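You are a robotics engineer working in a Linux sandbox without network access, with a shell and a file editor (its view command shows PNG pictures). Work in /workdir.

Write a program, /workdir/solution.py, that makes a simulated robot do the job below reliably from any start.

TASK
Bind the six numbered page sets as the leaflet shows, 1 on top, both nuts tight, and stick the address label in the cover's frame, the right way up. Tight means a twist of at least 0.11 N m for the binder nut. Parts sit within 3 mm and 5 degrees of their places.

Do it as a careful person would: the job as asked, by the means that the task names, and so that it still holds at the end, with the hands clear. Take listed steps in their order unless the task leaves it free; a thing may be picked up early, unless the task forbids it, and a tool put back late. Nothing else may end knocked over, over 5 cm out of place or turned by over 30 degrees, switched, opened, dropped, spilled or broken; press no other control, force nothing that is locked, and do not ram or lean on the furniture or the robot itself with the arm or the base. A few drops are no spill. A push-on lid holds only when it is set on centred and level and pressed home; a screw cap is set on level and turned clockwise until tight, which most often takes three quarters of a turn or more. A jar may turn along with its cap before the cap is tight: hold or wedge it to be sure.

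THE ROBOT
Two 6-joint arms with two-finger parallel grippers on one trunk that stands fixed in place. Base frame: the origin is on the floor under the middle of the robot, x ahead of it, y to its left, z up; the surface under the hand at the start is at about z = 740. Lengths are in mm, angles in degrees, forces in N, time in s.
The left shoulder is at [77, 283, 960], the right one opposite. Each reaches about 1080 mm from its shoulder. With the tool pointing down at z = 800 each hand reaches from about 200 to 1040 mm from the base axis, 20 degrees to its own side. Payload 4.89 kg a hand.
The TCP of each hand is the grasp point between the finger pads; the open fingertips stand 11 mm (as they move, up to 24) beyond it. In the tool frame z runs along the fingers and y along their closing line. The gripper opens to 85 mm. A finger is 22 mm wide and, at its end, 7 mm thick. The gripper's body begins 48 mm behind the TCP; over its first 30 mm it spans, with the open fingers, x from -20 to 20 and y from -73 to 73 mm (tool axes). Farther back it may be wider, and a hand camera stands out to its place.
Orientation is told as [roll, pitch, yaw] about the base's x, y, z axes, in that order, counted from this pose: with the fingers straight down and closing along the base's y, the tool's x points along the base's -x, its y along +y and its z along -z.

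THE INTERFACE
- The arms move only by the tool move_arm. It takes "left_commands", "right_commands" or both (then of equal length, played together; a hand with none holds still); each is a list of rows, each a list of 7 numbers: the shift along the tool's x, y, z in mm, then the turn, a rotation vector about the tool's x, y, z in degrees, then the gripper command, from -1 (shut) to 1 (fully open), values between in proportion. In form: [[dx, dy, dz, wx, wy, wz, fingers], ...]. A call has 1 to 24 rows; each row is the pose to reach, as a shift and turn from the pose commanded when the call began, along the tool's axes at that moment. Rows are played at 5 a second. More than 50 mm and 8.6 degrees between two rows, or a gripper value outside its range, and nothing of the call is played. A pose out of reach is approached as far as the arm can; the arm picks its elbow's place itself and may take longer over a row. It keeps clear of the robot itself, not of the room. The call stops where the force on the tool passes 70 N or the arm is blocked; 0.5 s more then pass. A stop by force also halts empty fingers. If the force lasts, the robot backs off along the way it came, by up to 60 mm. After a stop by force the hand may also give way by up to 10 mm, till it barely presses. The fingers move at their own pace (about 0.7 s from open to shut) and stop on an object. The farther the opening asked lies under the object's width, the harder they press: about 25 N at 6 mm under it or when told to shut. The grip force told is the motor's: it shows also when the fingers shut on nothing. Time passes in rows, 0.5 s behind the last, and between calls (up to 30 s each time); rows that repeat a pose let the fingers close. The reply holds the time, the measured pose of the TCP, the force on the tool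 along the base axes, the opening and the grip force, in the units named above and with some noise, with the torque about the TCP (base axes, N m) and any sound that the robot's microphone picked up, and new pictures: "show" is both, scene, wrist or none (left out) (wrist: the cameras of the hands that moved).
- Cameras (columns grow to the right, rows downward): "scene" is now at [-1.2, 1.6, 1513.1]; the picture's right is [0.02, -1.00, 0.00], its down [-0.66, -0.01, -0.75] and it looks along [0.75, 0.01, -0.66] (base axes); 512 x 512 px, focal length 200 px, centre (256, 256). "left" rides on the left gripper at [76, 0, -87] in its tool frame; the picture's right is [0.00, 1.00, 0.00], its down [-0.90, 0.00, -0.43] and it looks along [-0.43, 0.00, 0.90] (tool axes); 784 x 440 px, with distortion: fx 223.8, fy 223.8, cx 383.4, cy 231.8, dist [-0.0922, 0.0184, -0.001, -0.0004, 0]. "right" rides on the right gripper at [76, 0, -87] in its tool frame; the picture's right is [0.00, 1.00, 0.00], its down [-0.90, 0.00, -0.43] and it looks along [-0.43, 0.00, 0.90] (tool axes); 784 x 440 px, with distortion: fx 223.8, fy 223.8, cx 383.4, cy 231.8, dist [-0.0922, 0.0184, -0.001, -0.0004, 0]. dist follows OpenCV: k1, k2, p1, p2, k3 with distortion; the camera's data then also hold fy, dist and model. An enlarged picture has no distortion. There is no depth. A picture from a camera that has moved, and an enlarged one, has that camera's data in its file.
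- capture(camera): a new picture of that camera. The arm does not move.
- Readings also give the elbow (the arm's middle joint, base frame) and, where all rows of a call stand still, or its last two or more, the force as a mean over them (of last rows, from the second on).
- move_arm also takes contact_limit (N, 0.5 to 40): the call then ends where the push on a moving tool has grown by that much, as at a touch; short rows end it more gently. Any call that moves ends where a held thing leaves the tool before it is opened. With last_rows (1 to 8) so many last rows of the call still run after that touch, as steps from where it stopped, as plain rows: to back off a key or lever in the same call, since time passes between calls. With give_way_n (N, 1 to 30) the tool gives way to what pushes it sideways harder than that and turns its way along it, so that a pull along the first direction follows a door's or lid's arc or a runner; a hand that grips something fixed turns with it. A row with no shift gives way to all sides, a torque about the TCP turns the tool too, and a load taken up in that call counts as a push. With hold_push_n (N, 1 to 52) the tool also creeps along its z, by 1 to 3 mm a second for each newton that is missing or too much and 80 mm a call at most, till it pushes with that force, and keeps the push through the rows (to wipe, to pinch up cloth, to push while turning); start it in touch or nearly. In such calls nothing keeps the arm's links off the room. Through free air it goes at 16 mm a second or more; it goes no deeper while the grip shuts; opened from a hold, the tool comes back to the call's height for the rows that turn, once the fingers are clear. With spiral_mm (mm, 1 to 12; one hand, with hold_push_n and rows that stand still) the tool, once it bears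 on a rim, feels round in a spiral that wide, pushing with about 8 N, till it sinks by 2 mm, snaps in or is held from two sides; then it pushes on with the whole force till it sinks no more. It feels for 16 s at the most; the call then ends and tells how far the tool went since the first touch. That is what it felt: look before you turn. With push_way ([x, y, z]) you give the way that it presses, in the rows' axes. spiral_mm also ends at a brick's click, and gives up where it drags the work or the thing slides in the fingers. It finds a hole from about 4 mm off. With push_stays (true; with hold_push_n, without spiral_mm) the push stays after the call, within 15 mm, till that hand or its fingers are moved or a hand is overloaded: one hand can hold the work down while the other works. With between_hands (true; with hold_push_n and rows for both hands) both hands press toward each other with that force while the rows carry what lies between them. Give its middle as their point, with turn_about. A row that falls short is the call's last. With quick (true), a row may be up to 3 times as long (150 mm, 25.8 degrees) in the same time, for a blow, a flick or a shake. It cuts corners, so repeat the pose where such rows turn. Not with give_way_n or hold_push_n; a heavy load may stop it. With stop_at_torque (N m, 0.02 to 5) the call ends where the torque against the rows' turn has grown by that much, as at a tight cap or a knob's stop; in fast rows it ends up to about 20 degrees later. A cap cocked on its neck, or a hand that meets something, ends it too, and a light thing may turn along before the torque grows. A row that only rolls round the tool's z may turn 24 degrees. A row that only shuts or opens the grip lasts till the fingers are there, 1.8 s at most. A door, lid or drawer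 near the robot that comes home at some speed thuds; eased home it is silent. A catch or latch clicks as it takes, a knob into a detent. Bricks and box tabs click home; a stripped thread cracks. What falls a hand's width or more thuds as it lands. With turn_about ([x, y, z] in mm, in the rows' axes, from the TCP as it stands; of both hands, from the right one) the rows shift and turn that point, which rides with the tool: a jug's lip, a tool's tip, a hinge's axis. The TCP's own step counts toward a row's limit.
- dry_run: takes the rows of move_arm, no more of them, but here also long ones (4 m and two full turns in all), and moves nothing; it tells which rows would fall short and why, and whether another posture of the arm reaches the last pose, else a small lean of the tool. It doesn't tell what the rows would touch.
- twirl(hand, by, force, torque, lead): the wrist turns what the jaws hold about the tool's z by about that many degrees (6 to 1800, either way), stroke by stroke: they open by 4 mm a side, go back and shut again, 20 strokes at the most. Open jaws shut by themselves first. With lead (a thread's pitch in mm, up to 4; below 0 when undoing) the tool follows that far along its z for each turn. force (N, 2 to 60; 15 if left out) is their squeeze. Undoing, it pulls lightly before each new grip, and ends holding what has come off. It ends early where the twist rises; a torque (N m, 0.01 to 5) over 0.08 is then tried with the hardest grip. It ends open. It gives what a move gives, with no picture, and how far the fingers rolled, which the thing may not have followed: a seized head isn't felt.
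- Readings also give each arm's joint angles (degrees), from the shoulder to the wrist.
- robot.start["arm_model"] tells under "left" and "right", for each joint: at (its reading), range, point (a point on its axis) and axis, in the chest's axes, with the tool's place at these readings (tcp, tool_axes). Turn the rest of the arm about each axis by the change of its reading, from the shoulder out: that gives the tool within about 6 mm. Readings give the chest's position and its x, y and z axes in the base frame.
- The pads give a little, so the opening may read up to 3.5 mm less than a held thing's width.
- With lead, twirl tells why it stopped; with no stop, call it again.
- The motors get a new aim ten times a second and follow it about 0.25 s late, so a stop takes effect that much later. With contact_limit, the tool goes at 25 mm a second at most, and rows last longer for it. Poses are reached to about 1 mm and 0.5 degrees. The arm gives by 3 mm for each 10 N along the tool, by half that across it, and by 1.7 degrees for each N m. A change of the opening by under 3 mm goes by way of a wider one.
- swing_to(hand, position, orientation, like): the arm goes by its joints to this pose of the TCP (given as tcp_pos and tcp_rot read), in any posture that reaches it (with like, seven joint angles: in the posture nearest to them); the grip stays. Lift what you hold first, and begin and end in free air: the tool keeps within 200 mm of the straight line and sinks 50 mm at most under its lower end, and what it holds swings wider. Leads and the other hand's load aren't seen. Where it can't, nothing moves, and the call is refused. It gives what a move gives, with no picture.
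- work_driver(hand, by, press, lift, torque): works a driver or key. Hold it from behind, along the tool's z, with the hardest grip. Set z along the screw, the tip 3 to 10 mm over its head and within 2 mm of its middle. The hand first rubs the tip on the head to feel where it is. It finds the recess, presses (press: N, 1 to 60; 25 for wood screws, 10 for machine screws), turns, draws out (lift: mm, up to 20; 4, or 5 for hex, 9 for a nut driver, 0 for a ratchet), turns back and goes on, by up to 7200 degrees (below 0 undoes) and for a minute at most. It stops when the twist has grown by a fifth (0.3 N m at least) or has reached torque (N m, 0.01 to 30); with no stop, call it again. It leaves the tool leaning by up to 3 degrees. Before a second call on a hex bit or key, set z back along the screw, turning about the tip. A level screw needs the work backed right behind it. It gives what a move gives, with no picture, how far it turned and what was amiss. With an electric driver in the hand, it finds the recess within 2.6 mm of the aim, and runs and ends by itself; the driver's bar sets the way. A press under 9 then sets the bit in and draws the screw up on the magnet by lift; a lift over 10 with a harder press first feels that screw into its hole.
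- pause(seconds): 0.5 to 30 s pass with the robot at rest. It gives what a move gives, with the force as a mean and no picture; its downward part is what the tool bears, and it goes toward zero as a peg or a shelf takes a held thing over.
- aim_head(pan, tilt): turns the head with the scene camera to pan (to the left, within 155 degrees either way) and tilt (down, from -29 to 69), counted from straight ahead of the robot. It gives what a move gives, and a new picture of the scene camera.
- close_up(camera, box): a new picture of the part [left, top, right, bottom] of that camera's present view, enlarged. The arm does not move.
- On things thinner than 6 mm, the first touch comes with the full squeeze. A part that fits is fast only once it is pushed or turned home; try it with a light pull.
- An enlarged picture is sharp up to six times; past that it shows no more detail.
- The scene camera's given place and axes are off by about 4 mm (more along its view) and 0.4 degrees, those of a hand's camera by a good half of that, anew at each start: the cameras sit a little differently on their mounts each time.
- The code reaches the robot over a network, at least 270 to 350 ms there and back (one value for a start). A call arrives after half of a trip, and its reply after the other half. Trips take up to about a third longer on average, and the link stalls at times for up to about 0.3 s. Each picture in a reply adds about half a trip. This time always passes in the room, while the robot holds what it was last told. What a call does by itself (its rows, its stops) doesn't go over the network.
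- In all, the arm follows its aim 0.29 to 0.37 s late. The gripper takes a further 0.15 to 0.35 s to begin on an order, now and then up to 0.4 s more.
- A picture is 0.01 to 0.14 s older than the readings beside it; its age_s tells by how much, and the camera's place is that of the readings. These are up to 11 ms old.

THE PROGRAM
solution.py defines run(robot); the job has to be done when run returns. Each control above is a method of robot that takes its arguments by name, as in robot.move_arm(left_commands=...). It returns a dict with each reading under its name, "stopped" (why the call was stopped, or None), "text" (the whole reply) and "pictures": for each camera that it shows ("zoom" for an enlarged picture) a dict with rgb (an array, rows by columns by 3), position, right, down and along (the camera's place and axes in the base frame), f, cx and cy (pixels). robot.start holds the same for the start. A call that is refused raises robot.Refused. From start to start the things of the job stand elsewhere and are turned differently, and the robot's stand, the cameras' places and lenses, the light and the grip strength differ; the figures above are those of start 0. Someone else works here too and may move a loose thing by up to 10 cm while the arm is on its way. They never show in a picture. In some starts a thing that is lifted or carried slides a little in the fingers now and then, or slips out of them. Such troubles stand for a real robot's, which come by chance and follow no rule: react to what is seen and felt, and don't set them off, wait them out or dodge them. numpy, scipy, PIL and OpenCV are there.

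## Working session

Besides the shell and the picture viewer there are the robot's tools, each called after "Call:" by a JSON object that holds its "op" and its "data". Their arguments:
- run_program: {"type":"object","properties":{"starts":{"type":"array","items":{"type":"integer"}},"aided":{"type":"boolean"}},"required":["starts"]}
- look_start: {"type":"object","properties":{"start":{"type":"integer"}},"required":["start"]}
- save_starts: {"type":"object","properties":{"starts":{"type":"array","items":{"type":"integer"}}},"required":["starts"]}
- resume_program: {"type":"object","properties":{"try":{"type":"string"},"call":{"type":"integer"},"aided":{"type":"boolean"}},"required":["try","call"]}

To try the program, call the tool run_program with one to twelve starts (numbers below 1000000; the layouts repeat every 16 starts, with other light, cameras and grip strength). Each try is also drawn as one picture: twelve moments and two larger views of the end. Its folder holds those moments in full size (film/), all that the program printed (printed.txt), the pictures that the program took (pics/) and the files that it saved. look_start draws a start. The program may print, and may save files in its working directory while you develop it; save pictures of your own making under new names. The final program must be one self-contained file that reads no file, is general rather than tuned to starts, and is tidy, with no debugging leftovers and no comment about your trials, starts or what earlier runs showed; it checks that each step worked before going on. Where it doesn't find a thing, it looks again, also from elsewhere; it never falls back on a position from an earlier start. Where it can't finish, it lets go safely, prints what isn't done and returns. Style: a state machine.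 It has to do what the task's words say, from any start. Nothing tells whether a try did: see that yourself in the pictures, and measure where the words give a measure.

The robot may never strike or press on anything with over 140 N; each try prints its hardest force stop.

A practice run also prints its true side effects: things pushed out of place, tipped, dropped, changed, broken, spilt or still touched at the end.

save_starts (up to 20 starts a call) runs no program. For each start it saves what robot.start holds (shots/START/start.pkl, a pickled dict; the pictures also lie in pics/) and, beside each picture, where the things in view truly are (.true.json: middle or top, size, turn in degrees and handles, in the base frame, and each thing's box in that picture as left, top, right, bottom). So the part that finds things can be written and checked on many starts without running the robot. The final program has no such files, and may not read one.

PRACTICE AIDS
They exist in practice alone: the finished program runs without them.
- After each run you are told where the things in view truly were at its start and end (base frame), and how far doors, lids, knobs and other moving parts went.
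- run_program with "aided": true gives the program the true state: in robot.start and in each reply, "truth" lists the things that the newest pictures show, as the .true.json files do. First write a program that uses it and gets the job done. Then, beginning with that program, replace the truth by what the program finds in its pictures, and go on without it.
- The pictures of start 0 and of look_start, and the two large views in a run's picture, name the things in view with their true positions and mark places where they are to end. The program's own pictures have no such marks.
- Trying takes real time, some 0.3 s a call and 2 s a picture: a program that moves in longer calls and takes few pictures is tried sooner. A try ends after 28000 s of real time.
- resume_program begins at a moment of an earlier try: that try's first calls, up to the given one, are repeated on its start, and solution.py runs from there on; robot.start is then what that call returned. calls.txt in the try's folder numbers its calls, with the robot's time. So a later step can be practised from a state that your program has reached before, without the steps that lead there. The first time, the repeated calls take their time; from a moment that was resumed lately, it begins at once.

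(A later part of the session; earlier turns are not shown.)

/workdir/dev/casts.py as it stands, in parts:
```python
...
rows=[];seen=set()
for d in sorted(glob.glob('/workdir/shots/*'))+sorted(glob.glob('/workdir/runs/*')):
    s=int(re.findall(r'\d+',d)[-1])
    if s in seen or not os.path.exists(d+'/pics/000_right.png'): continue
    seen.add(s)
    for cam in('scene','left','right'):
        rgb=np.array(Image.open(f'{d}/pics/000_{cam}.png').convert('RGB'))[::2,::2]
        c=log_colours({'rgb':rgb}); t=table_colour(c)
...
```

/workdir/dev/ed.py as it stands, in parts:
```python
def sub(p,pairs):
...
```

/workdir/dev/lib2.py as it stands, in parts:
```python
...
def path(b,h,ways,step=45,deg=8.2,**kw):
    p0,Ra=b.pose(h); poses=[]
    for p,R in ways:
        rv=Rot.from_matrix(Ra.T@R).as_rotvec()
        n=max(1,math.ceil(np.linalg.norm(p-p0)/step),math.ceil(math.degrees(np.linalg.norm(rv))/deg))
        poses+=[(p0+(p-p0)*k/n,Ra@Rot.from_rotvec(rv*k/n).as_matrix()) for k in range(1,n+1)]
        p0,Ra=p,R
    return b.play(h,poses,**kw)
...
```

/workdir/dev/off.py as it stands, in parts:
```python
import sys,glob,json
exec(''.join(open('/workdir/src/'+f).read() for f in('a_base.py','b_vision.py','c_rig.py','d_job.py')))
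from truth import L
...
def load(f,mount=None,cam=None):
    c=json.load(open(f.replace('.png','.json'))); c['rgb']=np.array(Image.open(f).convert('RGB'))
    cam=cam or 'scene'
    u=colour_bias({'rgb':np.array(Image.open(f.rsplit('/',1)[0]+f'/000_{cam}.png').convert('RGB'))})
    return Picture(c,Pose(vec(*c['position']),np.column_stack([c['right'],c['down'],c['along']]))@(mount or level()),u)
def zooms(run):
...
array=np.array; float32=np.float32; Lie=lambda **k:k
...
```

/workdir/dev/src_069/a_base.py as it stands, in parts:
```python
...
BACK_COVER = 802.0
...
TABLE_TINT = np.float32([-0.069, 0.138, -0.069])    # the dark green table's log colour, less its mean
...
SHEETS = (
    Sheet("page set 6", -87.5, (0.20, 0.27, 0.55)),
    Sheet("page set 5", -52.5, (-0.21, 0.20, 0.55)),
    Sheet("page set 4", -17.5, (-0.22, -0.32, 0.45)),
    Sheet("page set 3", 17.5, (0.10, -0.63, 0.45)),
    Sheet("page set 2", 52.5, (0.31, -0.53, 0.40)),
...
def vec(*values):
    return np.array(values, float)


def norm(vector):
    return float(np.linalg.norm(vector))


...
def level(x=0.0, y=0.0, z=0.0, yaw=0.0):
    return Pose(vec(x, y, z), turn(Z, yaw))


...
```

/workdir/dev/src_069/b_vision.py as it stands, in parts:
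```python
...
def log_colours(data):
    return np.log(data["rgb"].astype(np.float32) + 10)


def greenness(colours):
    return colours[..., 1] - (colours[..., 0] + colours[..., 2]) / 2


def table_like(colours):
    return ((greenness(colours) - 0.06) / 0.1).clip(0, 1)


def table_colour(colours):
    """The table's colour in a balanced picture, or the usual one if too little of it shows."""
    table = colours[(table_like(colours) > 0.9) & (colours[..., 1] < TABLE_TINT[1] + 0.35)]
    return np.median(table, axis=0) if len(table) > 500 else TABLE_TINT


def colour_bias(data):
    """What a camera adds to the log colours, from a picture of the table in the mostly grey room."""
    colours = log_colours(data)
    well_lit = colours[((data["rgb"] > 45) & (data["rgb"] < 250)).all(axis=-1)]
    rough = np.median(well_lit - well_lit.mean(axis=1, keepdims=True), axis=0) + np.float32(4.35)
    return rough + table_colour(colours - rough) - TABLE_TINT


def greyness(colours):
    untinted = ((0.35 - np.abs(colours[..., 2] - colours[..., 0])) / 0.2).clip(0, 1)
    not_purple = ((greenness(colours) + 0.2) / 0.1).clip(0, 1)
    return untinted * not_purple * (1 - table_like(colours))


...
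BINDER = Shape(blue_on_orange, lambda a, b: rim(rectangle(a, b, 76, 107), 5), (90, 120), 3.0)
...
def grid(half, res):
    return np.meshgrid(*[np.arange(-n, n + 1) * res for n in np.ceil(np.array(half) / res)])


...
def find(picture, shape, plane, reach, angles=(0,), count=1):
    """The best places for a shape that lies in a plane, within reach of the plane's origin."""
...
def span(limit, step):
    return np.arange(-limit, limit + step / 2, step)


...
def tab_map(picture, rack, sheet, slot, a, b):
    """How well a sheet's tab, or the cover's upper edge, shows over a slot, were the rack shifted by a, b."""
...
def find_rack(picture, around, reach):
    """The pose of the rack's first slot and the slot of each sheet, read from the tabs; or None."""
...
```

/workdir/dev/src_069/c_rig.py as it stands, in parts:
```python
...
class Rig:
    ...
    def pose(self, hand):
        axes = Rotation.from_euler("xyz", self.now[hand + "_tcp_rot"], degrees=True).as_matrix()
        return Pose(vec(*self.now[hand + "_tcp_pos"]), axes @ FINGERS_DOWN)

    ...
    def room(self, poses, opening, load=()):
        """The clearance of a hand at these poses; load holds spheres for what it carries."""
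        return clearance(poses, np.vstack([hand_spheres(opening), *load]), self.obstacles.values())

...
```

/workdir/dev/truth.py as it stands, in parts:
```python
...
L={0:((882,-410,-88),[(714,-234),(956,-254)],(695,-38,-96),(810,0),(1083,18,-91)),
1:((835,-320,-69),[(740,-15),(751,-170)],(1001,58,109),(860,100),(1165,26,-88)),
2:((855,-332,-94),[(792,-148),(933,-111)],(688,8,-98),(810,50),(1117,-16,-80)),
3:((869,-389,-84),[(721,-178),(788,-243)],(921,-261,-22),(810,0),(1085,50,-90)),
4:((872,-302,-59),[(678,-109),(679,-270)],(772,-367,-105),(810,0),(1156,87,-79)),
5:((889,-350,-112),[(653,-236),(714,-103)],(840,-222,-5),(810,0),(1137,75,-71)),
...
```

View /tmp/m.png

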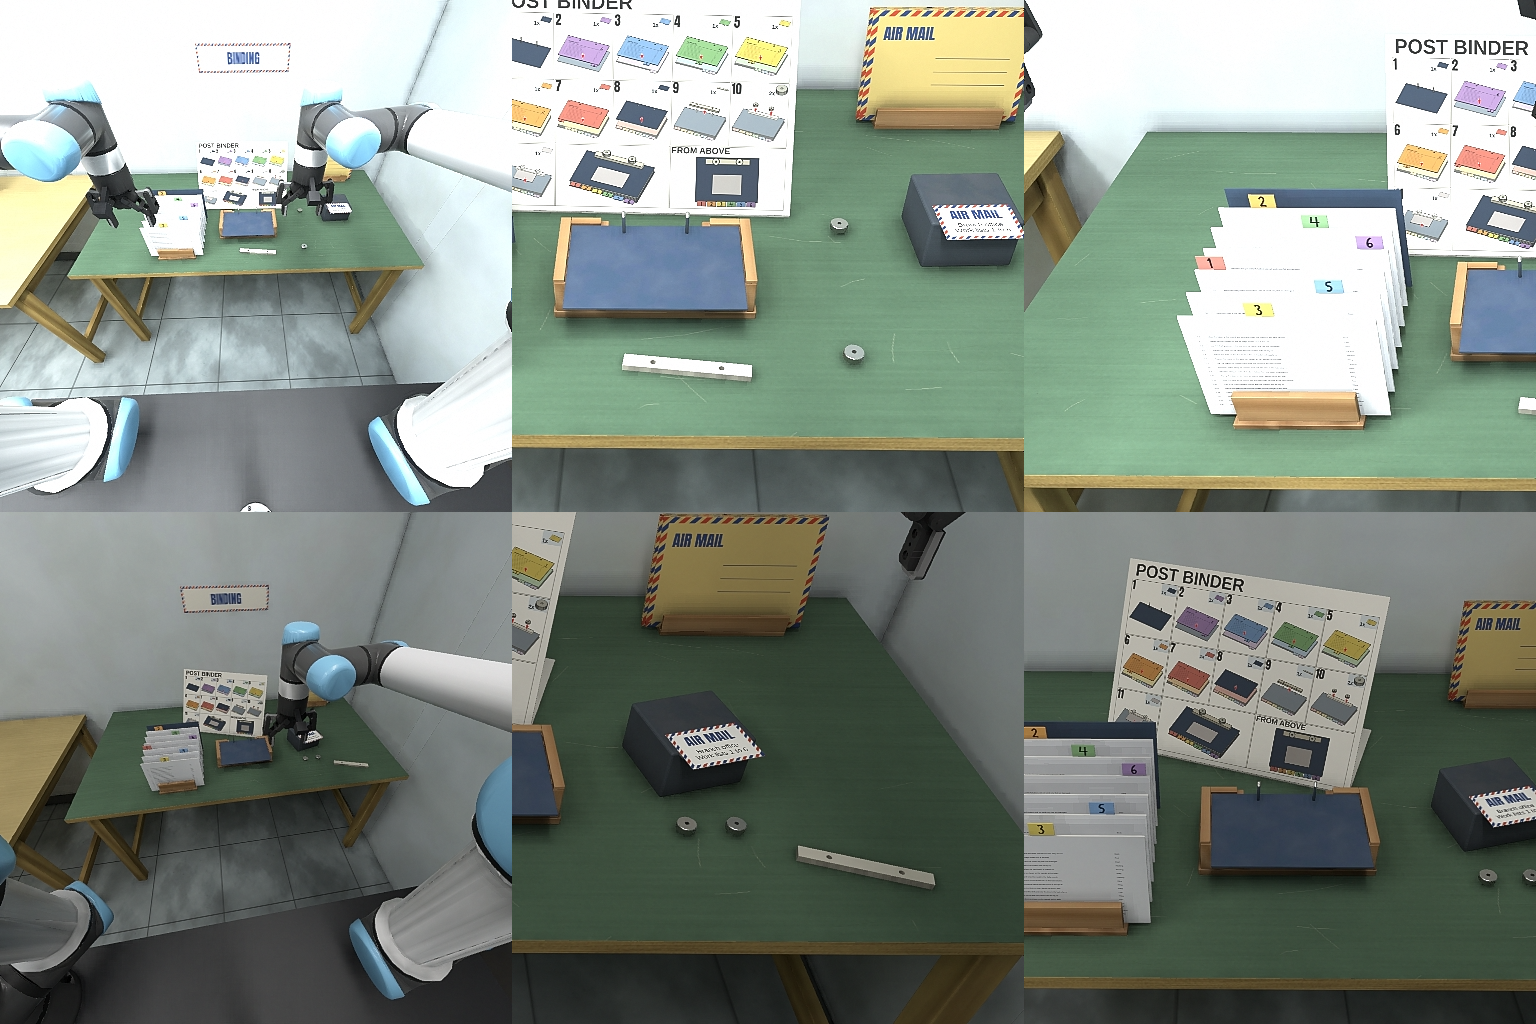

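```bash
cd /workdir/dev; cat > t63.py <<'E'
from off import *
import os,re
def NOTE(*a): pass
rows=[];seen=set()
for d in sorted(glob.glob('/workdir/runs/*'))[::-1]+sorted(glob.glob('/workdir/shots/*')):
    s=int(re.findall(r'\d+',d)[-1])
    if s in seen or not os.path.exists(d+'/pics/000_right.png'): continue
    seen.add(s)
    for cam in('scene','left','right'):
        rgb=np.array(Image.open(f'{d}/pics/000_{cam}.png').convert('RGB'))
        b=colour_bias({'rgb':rgb}); t=b+TABLE_TINT
        rows.append((s,cam,round(float(t[2]-t[0]),2),round(float(t.mean()),2),round(float(greenness(t)),2),round(float((rgb.max(-1)>250).mean()),3),d))
print(len(seen),'starts')
import pickle; pickle.dump(rows,open('/tmp/casts.pkl','wb'))
for k,name in((2,'cast'),(3,'bright'),(4,'green'),(5,'sat')):
  for cams in (('scene',),('left','right')):
    r=sorted([r for r in rows if r[1] in cams],key=lambda r:r[k]); print(name,cams,'median',r[len(r)//2][k]); print('  ',[(q[0],q[1][0],q[k]) for q in r[:7]]); print('  ',[(q[0],q[1][0],q[k]) for q in r[-10:]])
print([r[:6] for r in rows if r[0]==288])
p=load('/workdir/runs/069_start288/pics/013_zoom.png')
rack=level(690,290,800)
a,b=grid((20,20),2.0)
for k,sl in enumerate([3,1,4,0,5,2,6]):
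    m=tab_map(p,rack,SHEETS[k],sl,a,b); print(k,m.max())
p=load('/workdir/runs/069_start288/pics/005_zoom.png')
print(find(p,BINDER,level(860,-150,BACK_COVER),(290,250),span(15,1),3))
E
timeout 500 python3 t63.py
```

```text
186 starts
cast ('scene',) median 0.03
   [(288, 's', -0.48), (2008, 's', -0.11), (215, 's', -0.09), (2005, 's', -0.08), (1010, 's', -0.08), (11, 's', -0.08), (13, 's', -0.08)]
   [(1092, 's', 0.14), (2016, 's', 0.15), (235, 's', 0.15), (2002, 's', 0.17), (1006, 's', 0.17), (1032, 's', 0.17), (1064, 's', 0.2), (258, 's', 0.21), (262, 's', 0.22), (285, 's', 0.32)]
cast ('left', 'right') median 0.04
   [(263, 'r', -0.73), (2012, 'l', -0.23), (1029, 'l', -0.21), (257, 'l', -0.18), (2014, 'r', -0.11), (273, 'r', -0.1), (1001, 'r', -0.09)]
   [(1051, 'l', 0.16), (1081, 'r', 0.16), (9, 'l', 0.16), (1035, 'l', 0.17), (1051, 'r', 0.17), (1053, 'r', 0.17), (1032, 'r', 0.18), (1003, 'r', 0.2), (262, 'l', 0.21), (0, 'r', 0.23)]
bright ('scene',) median 4.36
   [(1068, 's', 4.06), (215, 's', 4.14), (13, 's', 4.16), (214, 's', 4.17), (213, 's', 4.19), (241, 's', 4.2), (212, 's', 4.2)]
   [(1064, 's', 4.53), (2003, 's', 4.54), (234, 's', 4.54), (1055, 's', 4.54), (1086, 's', 4.54), (286, 's', 4.56), (1081, 's', 4.56), (1092, 's', 4.58), (1034, 's', 4.6), (1074, 's', 4.62)]
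bright ('left', 'right') median 4.39
   [(1079, 'r', 4.03), (1093, 'r', 4.06), (212, 'l', 4.12), (7, 'r', 4.12), (1000, 'r', 4.13), (285, 'r', 4.15), (280, 'r', 4.16)]
   [(3, 'l', 4.58), (2003, 'l', 4.59), (1055, 'r', 4.59), (49, 'l', 4.61), (268, 'l', 4.61), (1081, 'l', 4.61), (255, 'l', 4.62), (1002, 'l', 4.62), (1092, 'l', 4.62), (1083, 'l', 4.63)]
green ('scene',) median 0.21
   [(49, 's', 0.18), (271, 's', 0.18), (265, 's', 0.18), (1014, 's', 0.18), (1017, 's', 0.18), (1053, 's', 0.18), (1054, 's', 0.18)]
   [(1088, 's', 0.23), (13, 's', 0.23), (14, 's', 0.23), (15, 's', 0.23), (288, 's', 0.24), (279, 's', 0.24), (212, 's', 0.24), (1043, 's', 0.24), (3, 's', 0.24), (285, 's', 0.28)]
green ('left', 'right') median 0.21
   [(263, 'r', 0.1), (2012, 'l', 0.16), (1070, 'l', 0.17), (49, 'l', 0.18), (267, 'l', 0.18), (2014, 'r', 0.18), (2004, 'l', 0.18)]
   [(1093, 'r', 0.24), (13, 'l', 0.24), (3, 'l', 0.24), (5, 'l', 0.24), (5, 'r', 0.24), (266, 'l', 0.25), (256, 'r', 0.25), (1041, 'r', 0.25), (2005, 'l', 0.26), (213, 'l', 0.26)]
sat ('scene',) median 0.003
   [(289, 's', 0.0), (287, 's', 0.0), (49, 's', 0.0), (250, 's', 0.0), (2015, 's', 0.0), (2014, 's', 0.0), (270, 's', 0.0)]
   [(1090, 's', 0.028), (1032, 's', 0.029), (268, 's', 0.032), (1096, 's', 0.034), (1034, 's', 0.037), (1064, 's', 0.05), (1092, 's', 0.065), (1081, 's', 0.072), (1074, 's', 0.148), (288, 's', 0.396)]
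sat ('left', 'right') median 0.0
   [(289, 'l', 0.0), (289, 'r', 0.0), (288, 'l', 0.0), (287, 'l', 0.0), (287, 'r', 0.0), (286, 'r', 0.0), (285, 'l', 0.0)]
   [(1064, 'l', 0.006), (1034, 'l', 0.007), (255, 'l', 0.008), (1080, 'l', 0.008), (1004, 'l', 0.008), (1029, 'l', 0.011), (268, 'l', 0.013), (1090, 'l', 0.013), (1002, 'l', 0.056), (263, 'r', 0.116)]
[(288, 'scene', -0.48, 4.31, 0.24, 0.396), (288, 'left', 0.13, 4.52, 0.19, 0.0), (288, 'right', 0.12, 4.56, 0.22, 0.002)]
0 0.016032761
1 0.040490605
2 0.0016375575
3 0.0042103766
4 0.0022965015
5 0.0021933997
6 0.015432228
[Hit(score=0.2973727583885193, pose=Pose(p=array([804.  ,  -4.44, 802.  ]), R=array([[1., 0., 0.],
       [0., 1., 0.],
       [0., 0., 1.]]))), Hit(score=0.14317521452903748, pose=Pose(p=array([ 622.77, -102.55,  802.  ]), R=array([[ 1.  ,  0.02,  0.  ],
       [-0.02,  1.  ,  0.  ],
       [ 0.  ,  0.  ,  1.  ]]))), Hit(score=0.1425412893295288, pose=Pose(p=array([ 621.88, -213.89,  802.  ]), R=array([[ 1.  ,  0.02,  0.  ],
       [-0.02,  1.  ,  0.  ],
       [ 0.  ,  0.  ,  1.  ]])))]
```

```bash
cd /workdir/dev; python3 - <<'E'
from ed import sub
sub('b_vision.py',[(('def table_colour(colours):','def greyness'),'''def table_colour(colours, brightest=0.35):
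    """The table's colour in a balanced picture, or the usual one if too little of it shows."""
    green = (table_like(colours) > 0.9) & (np.abs(colours[..., 2] - colours[..., 0]) < 0.25)
    table = colours[green & (colours[..., 1] < TABLE_TINT[1] + brightest)]
    return np.median(table, axis=0) if len(table) > 500 else TABLE_TINT


def colour_bias(data):
    """What a camera adds to the log colours, from a picture of the table in the mostly grey room."""
    colours = log_colours(data)
    well_lit = colours[((data["rgb"] > 0.4 * np.median(data["rgb"])) & (data["rgb"] < 250)).all(axis=-1)]
    rough = np.median(well_lit - well_lit.mean(axis=1, keepdims=True), axis=0) + np.median(colours) - np.float32(0.4)
    return rough + table_colour(colours - rough, math.inf) - TABLE_TINT


''')])
E
cat > t64.py <<'E'
from off import *
import os,re,pickle
def NOTE(*a): pass
old={(r[0],r[1]):r for r in pickle.load(open('/tmp/casts.pkl','rb'))}
out=[]
for (s,cam),r in old.items():
    d=r[-1]; c=json.load(open(f'{d}/pics/000_{cam}.json')); rgb=np.array(Image.open(f'{d}/pics/000_{cam}.png').convert('RGB'))
    t=colour_bias({'rgb':rgb})+TABLE_TINT
    # geometric check: how many of the table points have this colour
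    B=L[s%16][3]; xs,ys=np.meshgrid(np.arange(-190,200,8)+B[0],np.arange(-650,650,8)+B[1]); P=np.c_[xs.ravel(),ys.ravel(),np.full(xs.size,740.)]
    loc=(P-c['position'])@np.column_stack([c['right'],c['down'],c['along']]); loc=loc[loc[:,2]>50]; sl=loc[:,:2]/loc[:,2:]; sq=(sl**2).sum(1,keepdims=True); k1,k2=c.get('dist',(0,0))[:2]
    px=(vec(c['cx'],c['cy'])+c['f']*sl*(1+k1*sq+k2*sq**2))[sq[:,0]<3].astype(int); px=px[((px>=0)&(px<rgb.shape[1::-1])).all(1)]
    col=log_colours({'rgb':rgb})[px[:,1],px[:,0]]
    ch=col-col.mean(1,keepdims=True); m=np.median(col,axis=0)
    dens=(np.linalg.norm(ch[::20,None]-ch[None,::5],axis=2)<0.04).sum(1); mode=ch[::20][dens.argmax()]; m=np.median(col[np.linalg.norm(ch-mode,axis=1)<0.07],axis=0)
    dd=t-m
    out.append((s,cam[0],round(float(dd.mean()),2),round(float(norm(dd-dd.mean())),3),round(float(t.mean()-r[3]),2),round(float(t[2]-t[0]-r[2]),2),round(float(np.median(log_colours({'rgb':rgb}))-t.mean()),2)))
for k,name in((2,'level err'),(3,'chroma err'),(4,'level change'),(5,'cast change'),(6,'median over table')):
    r=sorted(out,key=lambda r:r[k]); print(name,'median',r[len(r)//2][k]); print('  ',[(q[0],q[1],q[k]) for q in r[:6]]); print('  ',[(q[0],q[1],q[k]) for q in r[-8:]])
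p=load('/workdir/runs/069_start288/pics/013_zoom.png')
rack=level(690,290,800)
a,b=grid((20,20),2.0)
print([round(float(tab_map(p,rack,SHEETS[k],sl,a,b).max()),2) for k,sl in enumerate([3,1,4,0,5,2,6])])
print(find_rack(p,level(710,310,802),(130,170)))
p=load('/workdir/runs/069_start288/pics/005_zoom.png')
print([(h.score,h.pose.p) for h in find(p,BINDER,level(860,-150,BACK_COVER),(290,250),span(15,1),3)])
E
timeout 500 python3 t64.py
```

```text
level err median 0.01
   [(270, 'l', -0.07), (267, 'l', -0.05), (2005, 'l', -0.05), (213, 'l', -0.05), (1072, 'l', -0.04), (252, 'l', -0.03)]
   [(214, 'l', 0.06), (1012, 'l', 0.06), (1037, 'l', 0.06), (1088, 'l', 0.06), (1091, 'l', 0.06), (265, 'l', 0.07), (8, 'l', 0.07), (1080, 'l', 0.08)]
chroma err median 0.007
   [(287, 'r', 0.0), (285, 's', 0.0), (284, 's', 0.0), (279, 's', 0.0), (279, 'r', 0.0), (2012, 's', 0.0)]
   [(1011, 'l', 0.015), (230, 'l', 0.016), (1047, 'l', 0.016), (2005, 'l', 0.017), (1006, 'l', 0.017), (1072, 'l', 0.017), (1039, 's', 0.018), (213, 'l', 0.02)]
level change median 0.01
   [(1072, 'l', -0.02), (2005, 'l', -0.01), (233, 'l', -0.01), (1077, 'l', -0.01), (289, 'l', -0.0), (287, 'r', -0.0)]
   [(1034, 's', 0.04), (1074, 's', 0.05), (1046, 'l', 0.05), (1080, 'l', 0.07), (1064, 'l', 0.07), (1090, 'l', 0.07), (1002, 'l', 0.11), (288, 's', 0.61)]
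cast change median 0.0
   [(289, 'r', -0.02), (2008, 'l', -0.02), (2002, 's', -0.02), (253, 'r', -0.02), (266, 'r', -0.02), (225, 'r', -0.02)]
   [(4, 's', 0.02), (7, 'r', 0.02), (2008, 's', 0.03), (2005, 'l', 0.03), (1072, 'l', 0.03), (1098, 's', 0.03), (213, 'l', 0.05), (288, 's', 0.54)]
median over table median 0.31
   [(252, 'l', 0.09), (281, 'l', 0.11), (1033, 'l', 0.13), (3, 'l', 0.13), (273, 'l', 0.14), (1004, 'l', 0.14)]
   [(2010, 's', 0.67), (271, 's', 0.67), (261, 's', 0.67), (0, 's', 0.67), (278, 's', 0.69), (1019, 's', 0.69), (1045, 's', 0.69), (2008, 's', 0.71)]
[0.49, 0.22, 0.41, 0.25, 0.1, 0.23, 0.58]
None
[(0.6618726253509521, array([804.57,  -4.41, 802.  ])), (0.20820434391498566, array([801.56, -94.49, 802.  ])), (0.19883953034877777, array([805.51,  91.49, 802.  ]))]
```

Call:
{"op": "save_starts", "data": {"starts": [3000,3001,3002,3003,3004,3005,3006,3007,3008,3009,3010,3011,3012,3013,3014,3015,3016,3017,3018,3019]}}

```text
shots/3000: start.pkl, pics/000_scene.true.json, pics/000_right.true.json, pics/000_left.true.json
shots/3001: start.pkl, pics/000_scene.true.json, pics/000_right.true.json, pics/000_left.true.json
shots/3002: start.pkl, pics/000_scene.true.json, pics/000_right.true.json, pics/000_left.true.json
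shots/3003: start.pkl, pics/000_scene.true.json, pics/000_right.true.json, pics/000_left.true.json
shots/3004: start.pkl, pics/000_scene.true.json, pics/000_right.true.json, pics/000_left.true.json
shots/3005: start.pkl, pics/000_scene.true.json, pics/000_right.true.json, pics/000_left.true.json
shots/3006: start.pkl, pics/000_scene.true.json, pics/000_right.true.json, pics/000_left.true.json
shots/3007: start.pkl, pics/000_scene.true.json, pics/000_right.true.json, pics/000_left.true.json
shots/3008: start.pkl, pics/000_scene.true.json, pics/000_right.true.json, pics/000_left.true.json
shots/3009: start.pkl, pics/000_scene.true.json, pics/000_right.true.json, pics/000_left.true.json
shots/3010: start.pkl, pics/000_scene.true.json, pics/000_right.true.json, pics/000_left.true.json
shots/3011: start.pkl, pics/000_scene.true.json, pics/000_right.true.json, pics/000_left.true.json
shots/3012: start.pkl, pics/000_scene.true.json, pics/000_right.true.json, pics/000_left.true.json
shots/3013: start.pkl, pics/000_scene.true.json, pics/000_right.true.json, pics/000_left.true.json
shots/3014: start.pkl, pics/000_scene.true.json, pics/000_right.true.json, pics/000_left.true.json
shots/3015: start.pkl, pics/000_scene.true.json, pics/000_right.true.json, pics/000_left.true.json
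shots/3016: start.pkl, pics/000_scene.true.json, pics/000_right.true.json, pics/000_left.true.json
shots/3017: start.pkl, pics/000_scene.true.json, pics/000_right.true.json, pics/000_left.true.json
shots/3018: start.pkl, pics/000_scene.true.json, pics/000_right.true.json, pics/000_left.true.json
shots/3019: start.pkl, pics/000_scene.true.json, pics/000_right.true.json, pics/000_left.true.json
```

Call:
{"op": "save_starts", "data": {"starts": [3020,3021,3022,3023,3024,3025,3026,3027,3028,3029,3030,3031,3032,3033,3034,3035,3036,3037,3038,3039]}}

```text
shots/3020: start.pkl, pics/000_scene.true.json, pics/000_right.true.json, pics/000_left.true.json
shots/3021: start.pkl, pics/000_scene.true.json, pics/000_right.true.json, pics/000_left.true.json
shots/3022: start.pkl, pics/000_scene.true.json, pics/000_right.true.json, pics/000_left.true.json
shots/3023: start.pkl, pics/000_scene.true.json, pics/000_right.true.json, pics/000_left.true.json
shots/3024: start.pkl, pics/000_scene.true.json, pics/000_right.true.json, pics/000_left.true.json
shots/3025: start.pkl, pics/000_scene.true.json, pics/000_right.true.json, pics/000_left.true.json
shots/3026: start.pkl, pics/000_scene.true.json, pics/000_right.true.json, pics/000_left.true.json
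shots/3027: start.pkl, pics/000_scene.true.json, pics/000_right.true.json, pics/000_left.true.json
shots/3028: start.pkl, pics/000_scene.true.json, pics/000_right.true.json, pics/000_left.true.json
shots/3029: start.pkl, pics/000_scene.true.json, pics/000_right.true.json, pics/000_left.true.json
shots/3030: start.pkl, pics/000_scene.true.json, pics/000_right.true.json, pics/000_left.true.json
shots/3031: start.pkl, pics/000_scene.true.json, pics/000_right.true.json, pics/000_left.true.json
shots/3032: start.pkl, pics/000_scene.true.json, pics/000_right.true.json, pics/000_left.true.json
shots/3033: start.pkl, pics/000_scene.true.json, pics/000_right.true.json, pics/000_left.true.json
shots/3034: start.pkl, pics/000_scene.true.json, pics/000_right.true.json, pics/000_left.true.json
shots/3035: start.pkl, pics/000_scene.true.json, pics/000_right.true.json, pics/000_left.true.json
shots/3036: start.pkl, pics/000_scene.true.json, pics/000_right.true.json, pics/000_left.true.json
shots/3037: start.pkl, pics/000_scene.true.json, pics/000_right.true.json, pics/000_left.true.json
shots/3038: start.pkl, pics/000_scene.true.json, pics/000_right.true.json, pics/000_left.true.json
shots/3039: start.pkl, pics/000_scene.true.json, pics/000_right.true.json, pics/000_left.true.json
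```

Call:
{"op": "save_starts", "data": {"starts": [3040,3041,3042,3043,3044,3045,3046,3047,3048,3049,3050,3051,3052,3053,3054,3055,3056,3057,3058,3059]}}

```text
shots/3040: start.pkl, pics/000_scene.true.json, pics/000_right.true.json, pics/000_left.true.json
shots/3041: start.pkl, pics/000_scene.true.json, pics/000_right.true.json, pics/000_left.true.json
shots/3042: start.pkl, pics/000_scene.true.json, pics/000_right.true.json, pics/000_left.true.json
shots/3043: start.pkl, pics/000_scene.true.json, pics/000_right.true.json, pics/000_left.true.json
shots/3044: start.pkl, pics/000_scene.true.json, pics/000_right.true.json, pics/000_left.true.json
shots/3045: start.pkl, pics/000_scene.true.json, pics/000_right.true.json, pics/000_left.true.json
shots/3046: start.pkl, pics/000_scene.true.json, pics/000_right.true.json, pics/000_left.true.json
shots/3047: start.pkl, pics/000_scene.true.json, pics/000_right.true.json, pics/000_left.true.json
shots/3048: start.pkl, pics/000_scene.true.json, pics/000_right.true.json, pics/000_left.true.json
shots/3049: start.pkl, pics/000_scene.true.json, pics/000_right.true.json, pics/000_left.true.json
shots/3050: start.pkl, pics/000_scene.true.json, pics/000_right.true.json, pics/000_left.true.json
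shots/3051: start.pkl, pics/000_scene.true.json, pics/000_right.true.json, pics/000_left.true.json
shots/3052: start.pkl, pics/000_scene.true.json, pics/000_right.true.json, pics/000_left.true.json
shots/3053: start.pkl, pics/000_scene.true.json, pics/000_right.true.json, pics/000_left.true.json
shots/3054: start.pkl, pics/000_scene.true.json, pics/000_right.true.json, pics/000_left.true.json
shots/3055: start.pkl, pics/000_scene.true.json, pics/000_right.true.json, pics/000_left.true.json
shots/3056: start.pkl, pics/000_scene.true.json, pics/000_right.true.json, pics/000_left.true.json
shots/3057: start.pkl, pics/000_scene.true.json, pics/000_right.true.json, pics/000_left.true.json
shots/3058: start.pkl, pics/000_scene.true.json, pics/000_right.true.json, pics/000_left.true.json
shots/3059: start.pkl, pics/000_scene.true.json, pics/000_right.true.json, pics/000_left.true.json
```

Call:
{"op": "save_starts", "data": {"starts": [3060,3061,3062,3063,3064,3065,3066,3067,3068,3069,3070,3071,3072,3073,3074,3075,3076,3077,3078,3079]}}

```text
shots/3060: start.pkl, pics/000_scene.true.json, pics/000_right.true.json, pics/000_left.true.json
shots/3061: start.pkl, pics/000_scene.true.json, pics/000_right.true.json, pics/000_left.true.json
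shots/3062: start.pkl, pics/000_scene.true.json, pics/000_right.true.json, pics/000_left.true.json
shots/3063: start.pkl, pics/000_scene.true.json, pics/000_right.true.json, pics/000_left.true.json
shots/3064: start.pkl, pics/000_scene.true.json, pics/000_right.true.json, pics/000_left.true.json
shots/3065: start.pkl, pics/000_scene.true.json, pics/000_right.true.json, pics/000_left.true.json
shots/3066: start.pkl, pics/000_scene.true.json, pics/000_right.true.json, pics/000_left.true.json
shots/3067: start.pkl, pics/000_scene.true.json, pics/000_right.true.json, pics/000_left.true.json
shots/3068: start.pkl, pics/000_scene.true.json, pics/000_right.true.json, pics/000_left.true.json
shots/3069: start.pkl, pics/000_scene.true.json, pics/000_right.true.json, pics/000_left.true.json
shots/3070: start.pkl, pics/000_scene.true.json, pics/000_right.true.json, pics/000_left.true.json
shots/3071: start.pkl, pics/000_scene.true.json, pics/000_right.true.json, pics/000_left.true.json
shots/3072: start.pkl, pics/000_scene.true.json, pics/000_right.true.json, pics/000_left.true.json
shots/3073: start.pkl, pics/000_scene.true.json, pics/000_right.true.json, pics/000_left.true.json
shots/3074: start.pkl, pics/000_scene.true.json, pics/000_right.true.json, pics/000_left.true.json
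shots/3075: start.pkl, pics/000_scene.true.json, pics/000_right.true.json, pics/000_left.true.json
shots/3076: start.pkl, pics/000_scene.true.json, pics/000_right.true.json, pics/000_left.true.json
shots/3077: start.pkl, pics/000_scene.true.json, pics/000_right.true.json, pics/000_left.true.json
shots/3078: start.pkl, pics/000_scene.true.json, pics/000_right.true.json, pics/000_left.true.json
shots/3079: start.pkl, pics/000_scene.true.json, pics/000_right.true.json, pics/000_left.true.json
```

Call:
{"op": "save_starts", "data": {"starts": [3080,3081,3082,3083,3084,3085,3086,3087,3088,3089,3090,3091,3092,3093,3094,3095,3096,3097,3098,3099]}}

```text
shots/3080: start.pkl, pics/000_scene.true.json, pics/000_right.true.json, pics/000_left.true.json
shots/3081: start.pkl, pics/000_scene.true.json, pics/000_right.true.json, pics/000_left.true.json
shots/3082: start.pkl, pics/000_scene.true.json, pics/000_right.true.json, pics/000_left.true.json
shots/3083: start.pkl, pics/000_scene.true.json, pics/000_right.true.json, pics/000_left.true.json
shots/3084: start.pkl, pics/000_scene.true.json, pics/000_right.true.json, pics/000_left.true.json
shots/3085: start.pkl, pics/000_scene.true.json, pics/000_right.true.json, pics/000_left.true.json
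shots/3086: start.pkl, pics/000_scene.true.json, pics/000_right.true.json, pics/000_left.true.json
shots/3087: start.pkl, pics/000_scene.true.json, pics/000_right.true.json, pics/000_left.true.json
shots/3088: start.pkl, pics/000_scene.true.json, pics/000_right.true.json, pics/000_left.true.json
shots/3089: start.pkl, pics/000_scene.true.json, pics/000_right.true.json, pics/000_left.true.json
shots/3090: start.pkl, pics/000_scene.true.json, pics/000_right.true.json, pics/000_left.true.json
shots/3091: start.pkl, pics/000_scene.true.json, pics/000_right.true.json, pics/000_left.true.json
shots/3092: start.pkl, pics/000_scene.true.json, pics/000_right.true.json, pics/000_left.true.json
shots/3093: start.pkl, pics/000_scene.true.json, pics/000_right.true.json, pics/000_left.true.json
shots/3094: start.pkl, pics/000_scene.true.json, pics/000_right.true.json, pics/000_left.true.json
shots/3095: start.pkl, pics/000_scene.true.json, pics/000_right.true.json, pics/000_left.true.json
shots/3096: start.pkl, pics/000_scene.true.json, pics/000_right.true.json, pics/000_left.true.json
shots/3097: start.pkl, pics/000_scene.true.json, pics/000_right.true.json, pics/000_left.true.json
shots/3098: start.pkl, pics/000_scene.true.json, pics/000_right.true.json, pics/000_left.true.json
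shots/3099: start.pkl, pics/000_scene.true.json, pics/000_right.true.json, pics/000_left.true.json
```

Call:
{"op": "save_starts", "data": {"starts": [3100,3101,3102,3103,3104,3105,3106,3107,3108,3109,3110,3111,3112,3113,3114,3115,3116,3117,3118,3119]}}

```text
shots/3100: start.pkl, pics/000_scene.true.json, pics/000_right.true.json, pics/000_left.true.json
shots/3101: start.pkl, pics/000_scene.true.json, pics/000_right.true.json, pics/000_left.true.json
shots/3102: start.pkl, pics/000_scene.true.json, pics/000_right.true.json, pics/000_left.true.json
shots/3103: start.pkl, pics/000_scene.true.json, pics/000_right.true.json, pics/000_left.true.json
shots/3104: start.pkl, pics/000_scene.true.json, pics/000_right.true.json, pics/000_left.true.json
shots/3105: start.pkl, pics/000_scene.true.json, pics/000_right.true.json, pics/000_left.true.json
shots/3106: start.pkl, pics/000_scene.true.json, pics/000_right.true.json, pics/000_left.true.json
shots/3107: start.pkl, pics/000_scene.true.json, pics/000_right.true.json, pics/000_left.true.json
shots/3108: start.pkl, pics/000_scene.true.json, pics/000_right.true.json, pics/000_left.true.json
shots/3109: start.pkl, pics/000_scene.true.json, pics/000_right.true.json, pics/000_left.true.json
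shots/3110: start.pkl, pics/000_scene.true.json, pics/000_right.true.json, pics/000_left.true.json
shots/3111: start.pkl, pics/000_scene.true.json, pics/000_right.true.json, pics/000_left.true.json
shots/3112: start.pkl, pics/000_scene.true.json, pics/000_right.true.json, pics/000_left.true.json
shots/3113: start.pkl, pics/000_scene.true.json, pics/000_right.true.json, pics/000_left.true.json
shots/3114: start.pkl, pics/000_scene.true.json, pics/000_right.true.json, pics/000_left.true.json
shots/3115: start.pkl, pics/000_scene.true.json, pics/000_right.true.json, pics/000_left.true.json
shots/3116: start.pkl, pics/000_scene.true.json, pics/000_right.true.json, pics/000_left.true.json
shots/3117: start.pkl, pics/000_scene.true.json, pics/000_right.true.json, pics/000_left.true.json
shots/3118: start.pkl, pics/000_scene.true.json, pics/000_right.true.json, pics/000_left.true.json
shots/3119: start.pkl, pics/000_scene.true.json, pics/000_right.true.json, pics/000_left.true.json
```

Call:
{"op": "save_starts", "data": {"starts": [3120,3121,3122,3123,3124,3125,3126,3127,3128,3129,3130,3131,3132,3133,3134,3135,3136,3137,3138,3139]}}

```text
shots/3120: start.pkl, pics/000_scene.true.json, pics/000_right.true.json, pics/000_left.true.json
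shots/3121: start.pkl, pics/000_scene.true.json, pics/000_right.true.json, pics/000_left.true.json
shots/3122: start.pkl, pics/000_scene.true.json, pics/000_right.true.json, pics/000_left.true.json
shots/3123: start.pkl, pics/000_scene.true.json, pics/000_right.true.json, pics/000_left.true.json
shots/3124: start.pkl, pics/000_scene.true.json, pics/000_right.true.json, pics/000_left.true.json
shots/3125: start.pkl, pics/000_scene.true.json, pics/000_right.true.json, pics/000_left.true.json
shots/3126: start.pkl, pics/000_scene.true.json, pics/000_right.true.json, pics/000_left.true.json
shots/3127: start.pkl, pics/000_scene.true.json, pics/000_right.true.json, pics/000_left.true.json
shots/3128: start.pkl, pics/000_scene.true.json, pics/000_right.true.json, pics/000_left.true.json
shots/3129: start.pkl, pics/000_scene.true.json, pics/000_right.true.json, pics/000_left.true.json
shots/3130: start.pkl, pics/000_scene.true.json, pics/000_right.true.json, pics/000_left.true.json
shots/3131: start.pkl, pics/000_scene.true.json, pics/000_right.true.json, pics/000_left.true.json
shots/3132: start.pkl, pics/000_scene.true.json, pics/000_right.true.json, pics/000_left.true.json
shots/3133: start.pkl, pics/000_scene.true.json, pics/000_right.true.json, pics/000_left.true.json
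shots/3134: start.pkl, pics/000_scene.true.json, pics/000_right.true.json, pics/000_left.true.json
shots/3135: start.pkl, pics/000_scene.true.json, pics/000_right.true.json, pics/000_left.true.json
shots/3136: start.pkl, pics/000_scene.true.json, pics/000_right.true.json, pics/000_left.true.json
shots/3137: start.pkl, pics/000_scene.true.json, pics/000_right.true.json, pics/000_left.true.json
shots/3138: start.pkl, pics/000_scene.true.json, pics/000_right.true.json, pics/000_left.true.json
shots/3139: start.pkl, pics/000_scene.true.json, pics/000_right.true.json, pics/000_left.true.json
```

Call:
{"op": "save_starts", "data": {"starts": [3140,3141,3142,3143,3144,3145,3146,3147,3148,3149,3150,3151,3152,3153,3154,3155,3156,3157,3158,3159]}}

```text
shots/3140: start.pkl, pics/000_scene.true.json, pics/000_right.true.json, pics/000_left.true.json
shots/3141: start.pkl, pics/000_scene.true.json, pics/000_right.true.json, pics/000_left.true.json
shots/3142: start.pkl, pics/000_scene.true.json, pics/000_right.true.json, pics/000_left.true.json
shots/3143: start.pkl, pics/000_scene.true.json, pics/000_right.true.json, pics/000_left.true.json
shots/3144: start.pkl, pics/000_scene.true.json, pics/000_right.true.json, pics/000_left.true.json
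shots/3145: start.pkl, pics/000_scene.true.json, pics/000_right.true.json, pics/000_left.true.json
shots/3146: start.pkl, pics/000_scene.true.json, pics/000_right.true.json, pics/000_left.true.json
shots/3147: start.pkl, pics/000_scene.true.json, pics/000_right.true.json, pics/000_left.true.json
shots/3148: start.pkl, pics/000_scene.true.json, pics/000_right.true.json, pics/000_left.true.json
shots/3149: start.pkl, pics/000_scene.true.json, pics/000_right.true.json, pics/000_left.true.json
shots/3150: start.pkl, pics/000_scene.true.json, pics/000_right.true.json, pics/000_left.true.json
shots/3151: start.pkl, pics/000_scene.true.json, pics/000_right.true.json, pics/000_left.true.json
shots/3152: start.pkl, pics/000_scene.true.json, pics/000_right.true.json, pics/000_left.true.json
shots/3153: start.pkl, pics/000_scene.true.json, pics/000_right.true.json, pics/000_left.true.json
shots/3154: start.pkl, pics/000_scene.true.json, pics/000_right.true.json, pics/000_left.true.json
shots/3155: start.pkl, pics/000_scene.true.json, pics/000_right.true.json, pics/000_left.true.json
shots/3156: start.pkl, pics/000_scene.true.json, pics/000_right.true.json, pics/000_left.true.json
shots/3157: start.pkl, pics/000_scene.true.json, pics/000_right.true.json, pics/000_left.true.json
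shots/3158: start.pkl, pics/000_scene.true.json, pics/000_right.true.json, pics/000_left.true.json
shots/3159: start.pkl, pics/000_scene.true.json, pics/000_right.true.json, pics/000_left.true.json
```

```bash
cd /workdir/dev; cat > t65.py <<'E'
from off import *
import os,re
def NOTE(*a): pass
rows=[];seen=set()
for d in sorted(glob.glob('/workdir/runs/*'))[::-1]+sorted(glob.glob('/workdir/shots/*')):
    s=int(re.findall(r'\d+',d)[-1])
    if s in seen or not os.path.exists(d+'/pics/000_right.png'): continue
    seen.add(s)
    for cam in('scene','left','right'):
        rgb=np.array(Image.open(f'{d}/pics/000_{cam}.png').convert('RGB'))
        b=colour_bias({'rgb':rgb}); t=b+TABLE_TINT; c=log_colours({'rgb':rgb})-b
        m=cv2.erode(np.uint8(table_like(cv2.GaussianBlur(c,(0,0),2))>0.9),np.ones((7,7)))>0
        hp=c-cv2.GaussianBlur(c,(0,0),1.5); grain=1.48*np.median(np.abs(hp[m][:,0])); cg=1.48*np.median(np.abs(greenness(hp)[m]))
        g=rgb[...,1].astype(np.float32); e1=np.hypot(*np.gradient(g)); e2=np.hypot(*np.gradient(cv2.GaussianBlur(g,(0,0),1.5))); sharp=np.percentile(e1,99.7)/np.percentile(e2,99.7)
        rows.append((s,cam,round(float(t[2]-t[0]),2),round(float(t.mean()),2),round(float(greenness(t)),2),round(float((rgb.max(-1)>250).mean()),2),round(float(grain),3),round(float(sharp),2),'runs' in d,d))
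print(len(seen),'starts')
import pickle; pickle.dump(rows,open('/tmp/casts.pkl','wb'))
f=lambda q,k:f"{q[0]}{q[1][0]}{'*'*q[8]}:{q[k]}"
for k,name in((2,'cast'),(3,'bright'),(4,'green'),(5,'sat'),(6,'grain'),(7,'sharp')):
  for cams in (('scene',),('left','right')):
    r=sorted([r for r in rows if r[1] in cams],key=lambda r:r[k]); print(name,cams[0],'median',r[len(r)//2][k],'|',*[f(q,k) for q in r[:6]],'|',*[f(q,k) for q in r[-7:]])
E
timeout 550 python3 t65.py
```

```text
346 starts
cast scene median 0.04 | 3118s:-0.42 3002s:-0.12 3113s:-0.11 13s:-0.1 215s*:-0.09 3000s:-0.09 | 3063s:0.18 3016s:0.19 258s*:0.2 1064s:0.2 3094s:0.2 262s*:0.21 285s*:0.32
cast left median 0.04 | 263r*:-0.72 2012l*:-0.22 1029l*:-0.21 257l*:-0.18 3053l:-0.17 3055l:-0.12 | 3084l:0.17 3110r:0.17 3109r:0.18 1003r:0.2 262l*:0.22 3122l:0.22 0r:0.23
bright scene median 4.38 | 1068s:4.07 215s*:4.14 13s:4.17 3059s:4.17 214s*:4.18 3053s:4.18 | 1081s:4.59 1092s:4.59 3121s:4.62 1034s:4.64 1074s*:4.67 3111s:4.72 288s*:4.92
bright left median 4.4 | 1079r*:4.04 1093r:4.06 3148r:4.1 212l*:4.13 7r:4.13 1000r:4.14 | 1083l:4.65 3045l:4.65 3043r:4.67 3079l:4.67 3100r:4.68 3113r:4.69 1002l:4.73
green scene median 0.21 | 3118s:0.13 1092s:0.17 280s*:0.18 1003s:0.18 1039s:0.18 1053s:0.18 | 1010s:0.24 1043s:0.24 1088s:0.24 3008s:0.24 279s*:0.25 3s:0.25 285s*:0.28
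green left median 0.21 | 263r*:0.09 2012l*:0.17 3054l:0.17 49l*:0.18 267l*:0.18 2004l*:0.18 | 266l*:0.25 256r*:0.25 213l*:0.25 3093r:0.25 3106l:0.25 3107l:0.25 3051l:0.26
sat scene median 0.0 | 289s*:0.0 287s*:0.0 284s*:0.0 283s*:0.0 282s*:0.0 280s*:0.0 | 1064s:0.05 3099s:0.05 1081s:0.07 1092s:0.07 3111s:0.1 1074s*:0.15 288s*:0.4
sat left median 0.0 | 289l*:0.0 289r*:0.0 288l*:0.0 288r*:0.0 287l*:0.0 287r*:0.0 | 3079l:0.01 3113r:0.01 3045l:0.02 3050l:0.03 3100r:0.05 1002l:0.06 263r*:0.12
grain scene median 0.016 | 286s*:0.012 2005s*:0.012 240s*:0.012 3031s:0.012 3040s:0.012 3052s:0.012 | 3089s:0.019 3097s:0.019 3139s:0.019 9s:0.019 1003s:0.02 3086s:0.02 262s*:0.021
grain left median 0.012 | 263r*:0.007 1004l:0.009 1008l:0.009 1015l:0.009 1034r:0.009 1058l:0.009 | 12r:0.015 3086r:0.015 3109r:0.015 3133l:0.015 7r:0.015 1079r*:0.016 3003l:0.016
sharp scene median 2.52 | 212s*:2.0 233s*:2.01 3017s:2.02 3040s:2.04 213s*:2.05 1001s:2.05 | 1007s:3.06 3024s:3.06 261s*:3.07 1036s:3.09 1027s:3.1 3086s:3.13 1054s:3.14
sharp left median 1.89 | 1009r:1.46 3019r:1.47 2015l*:1.49 251r*:1.5 1017l:1.5 1034r:1.5 | 13l:2.37 2008r*:2.39 3090r:2.41 3004r:2.42 3144r:2.42 3039r:2.44 1010l:2.45
```

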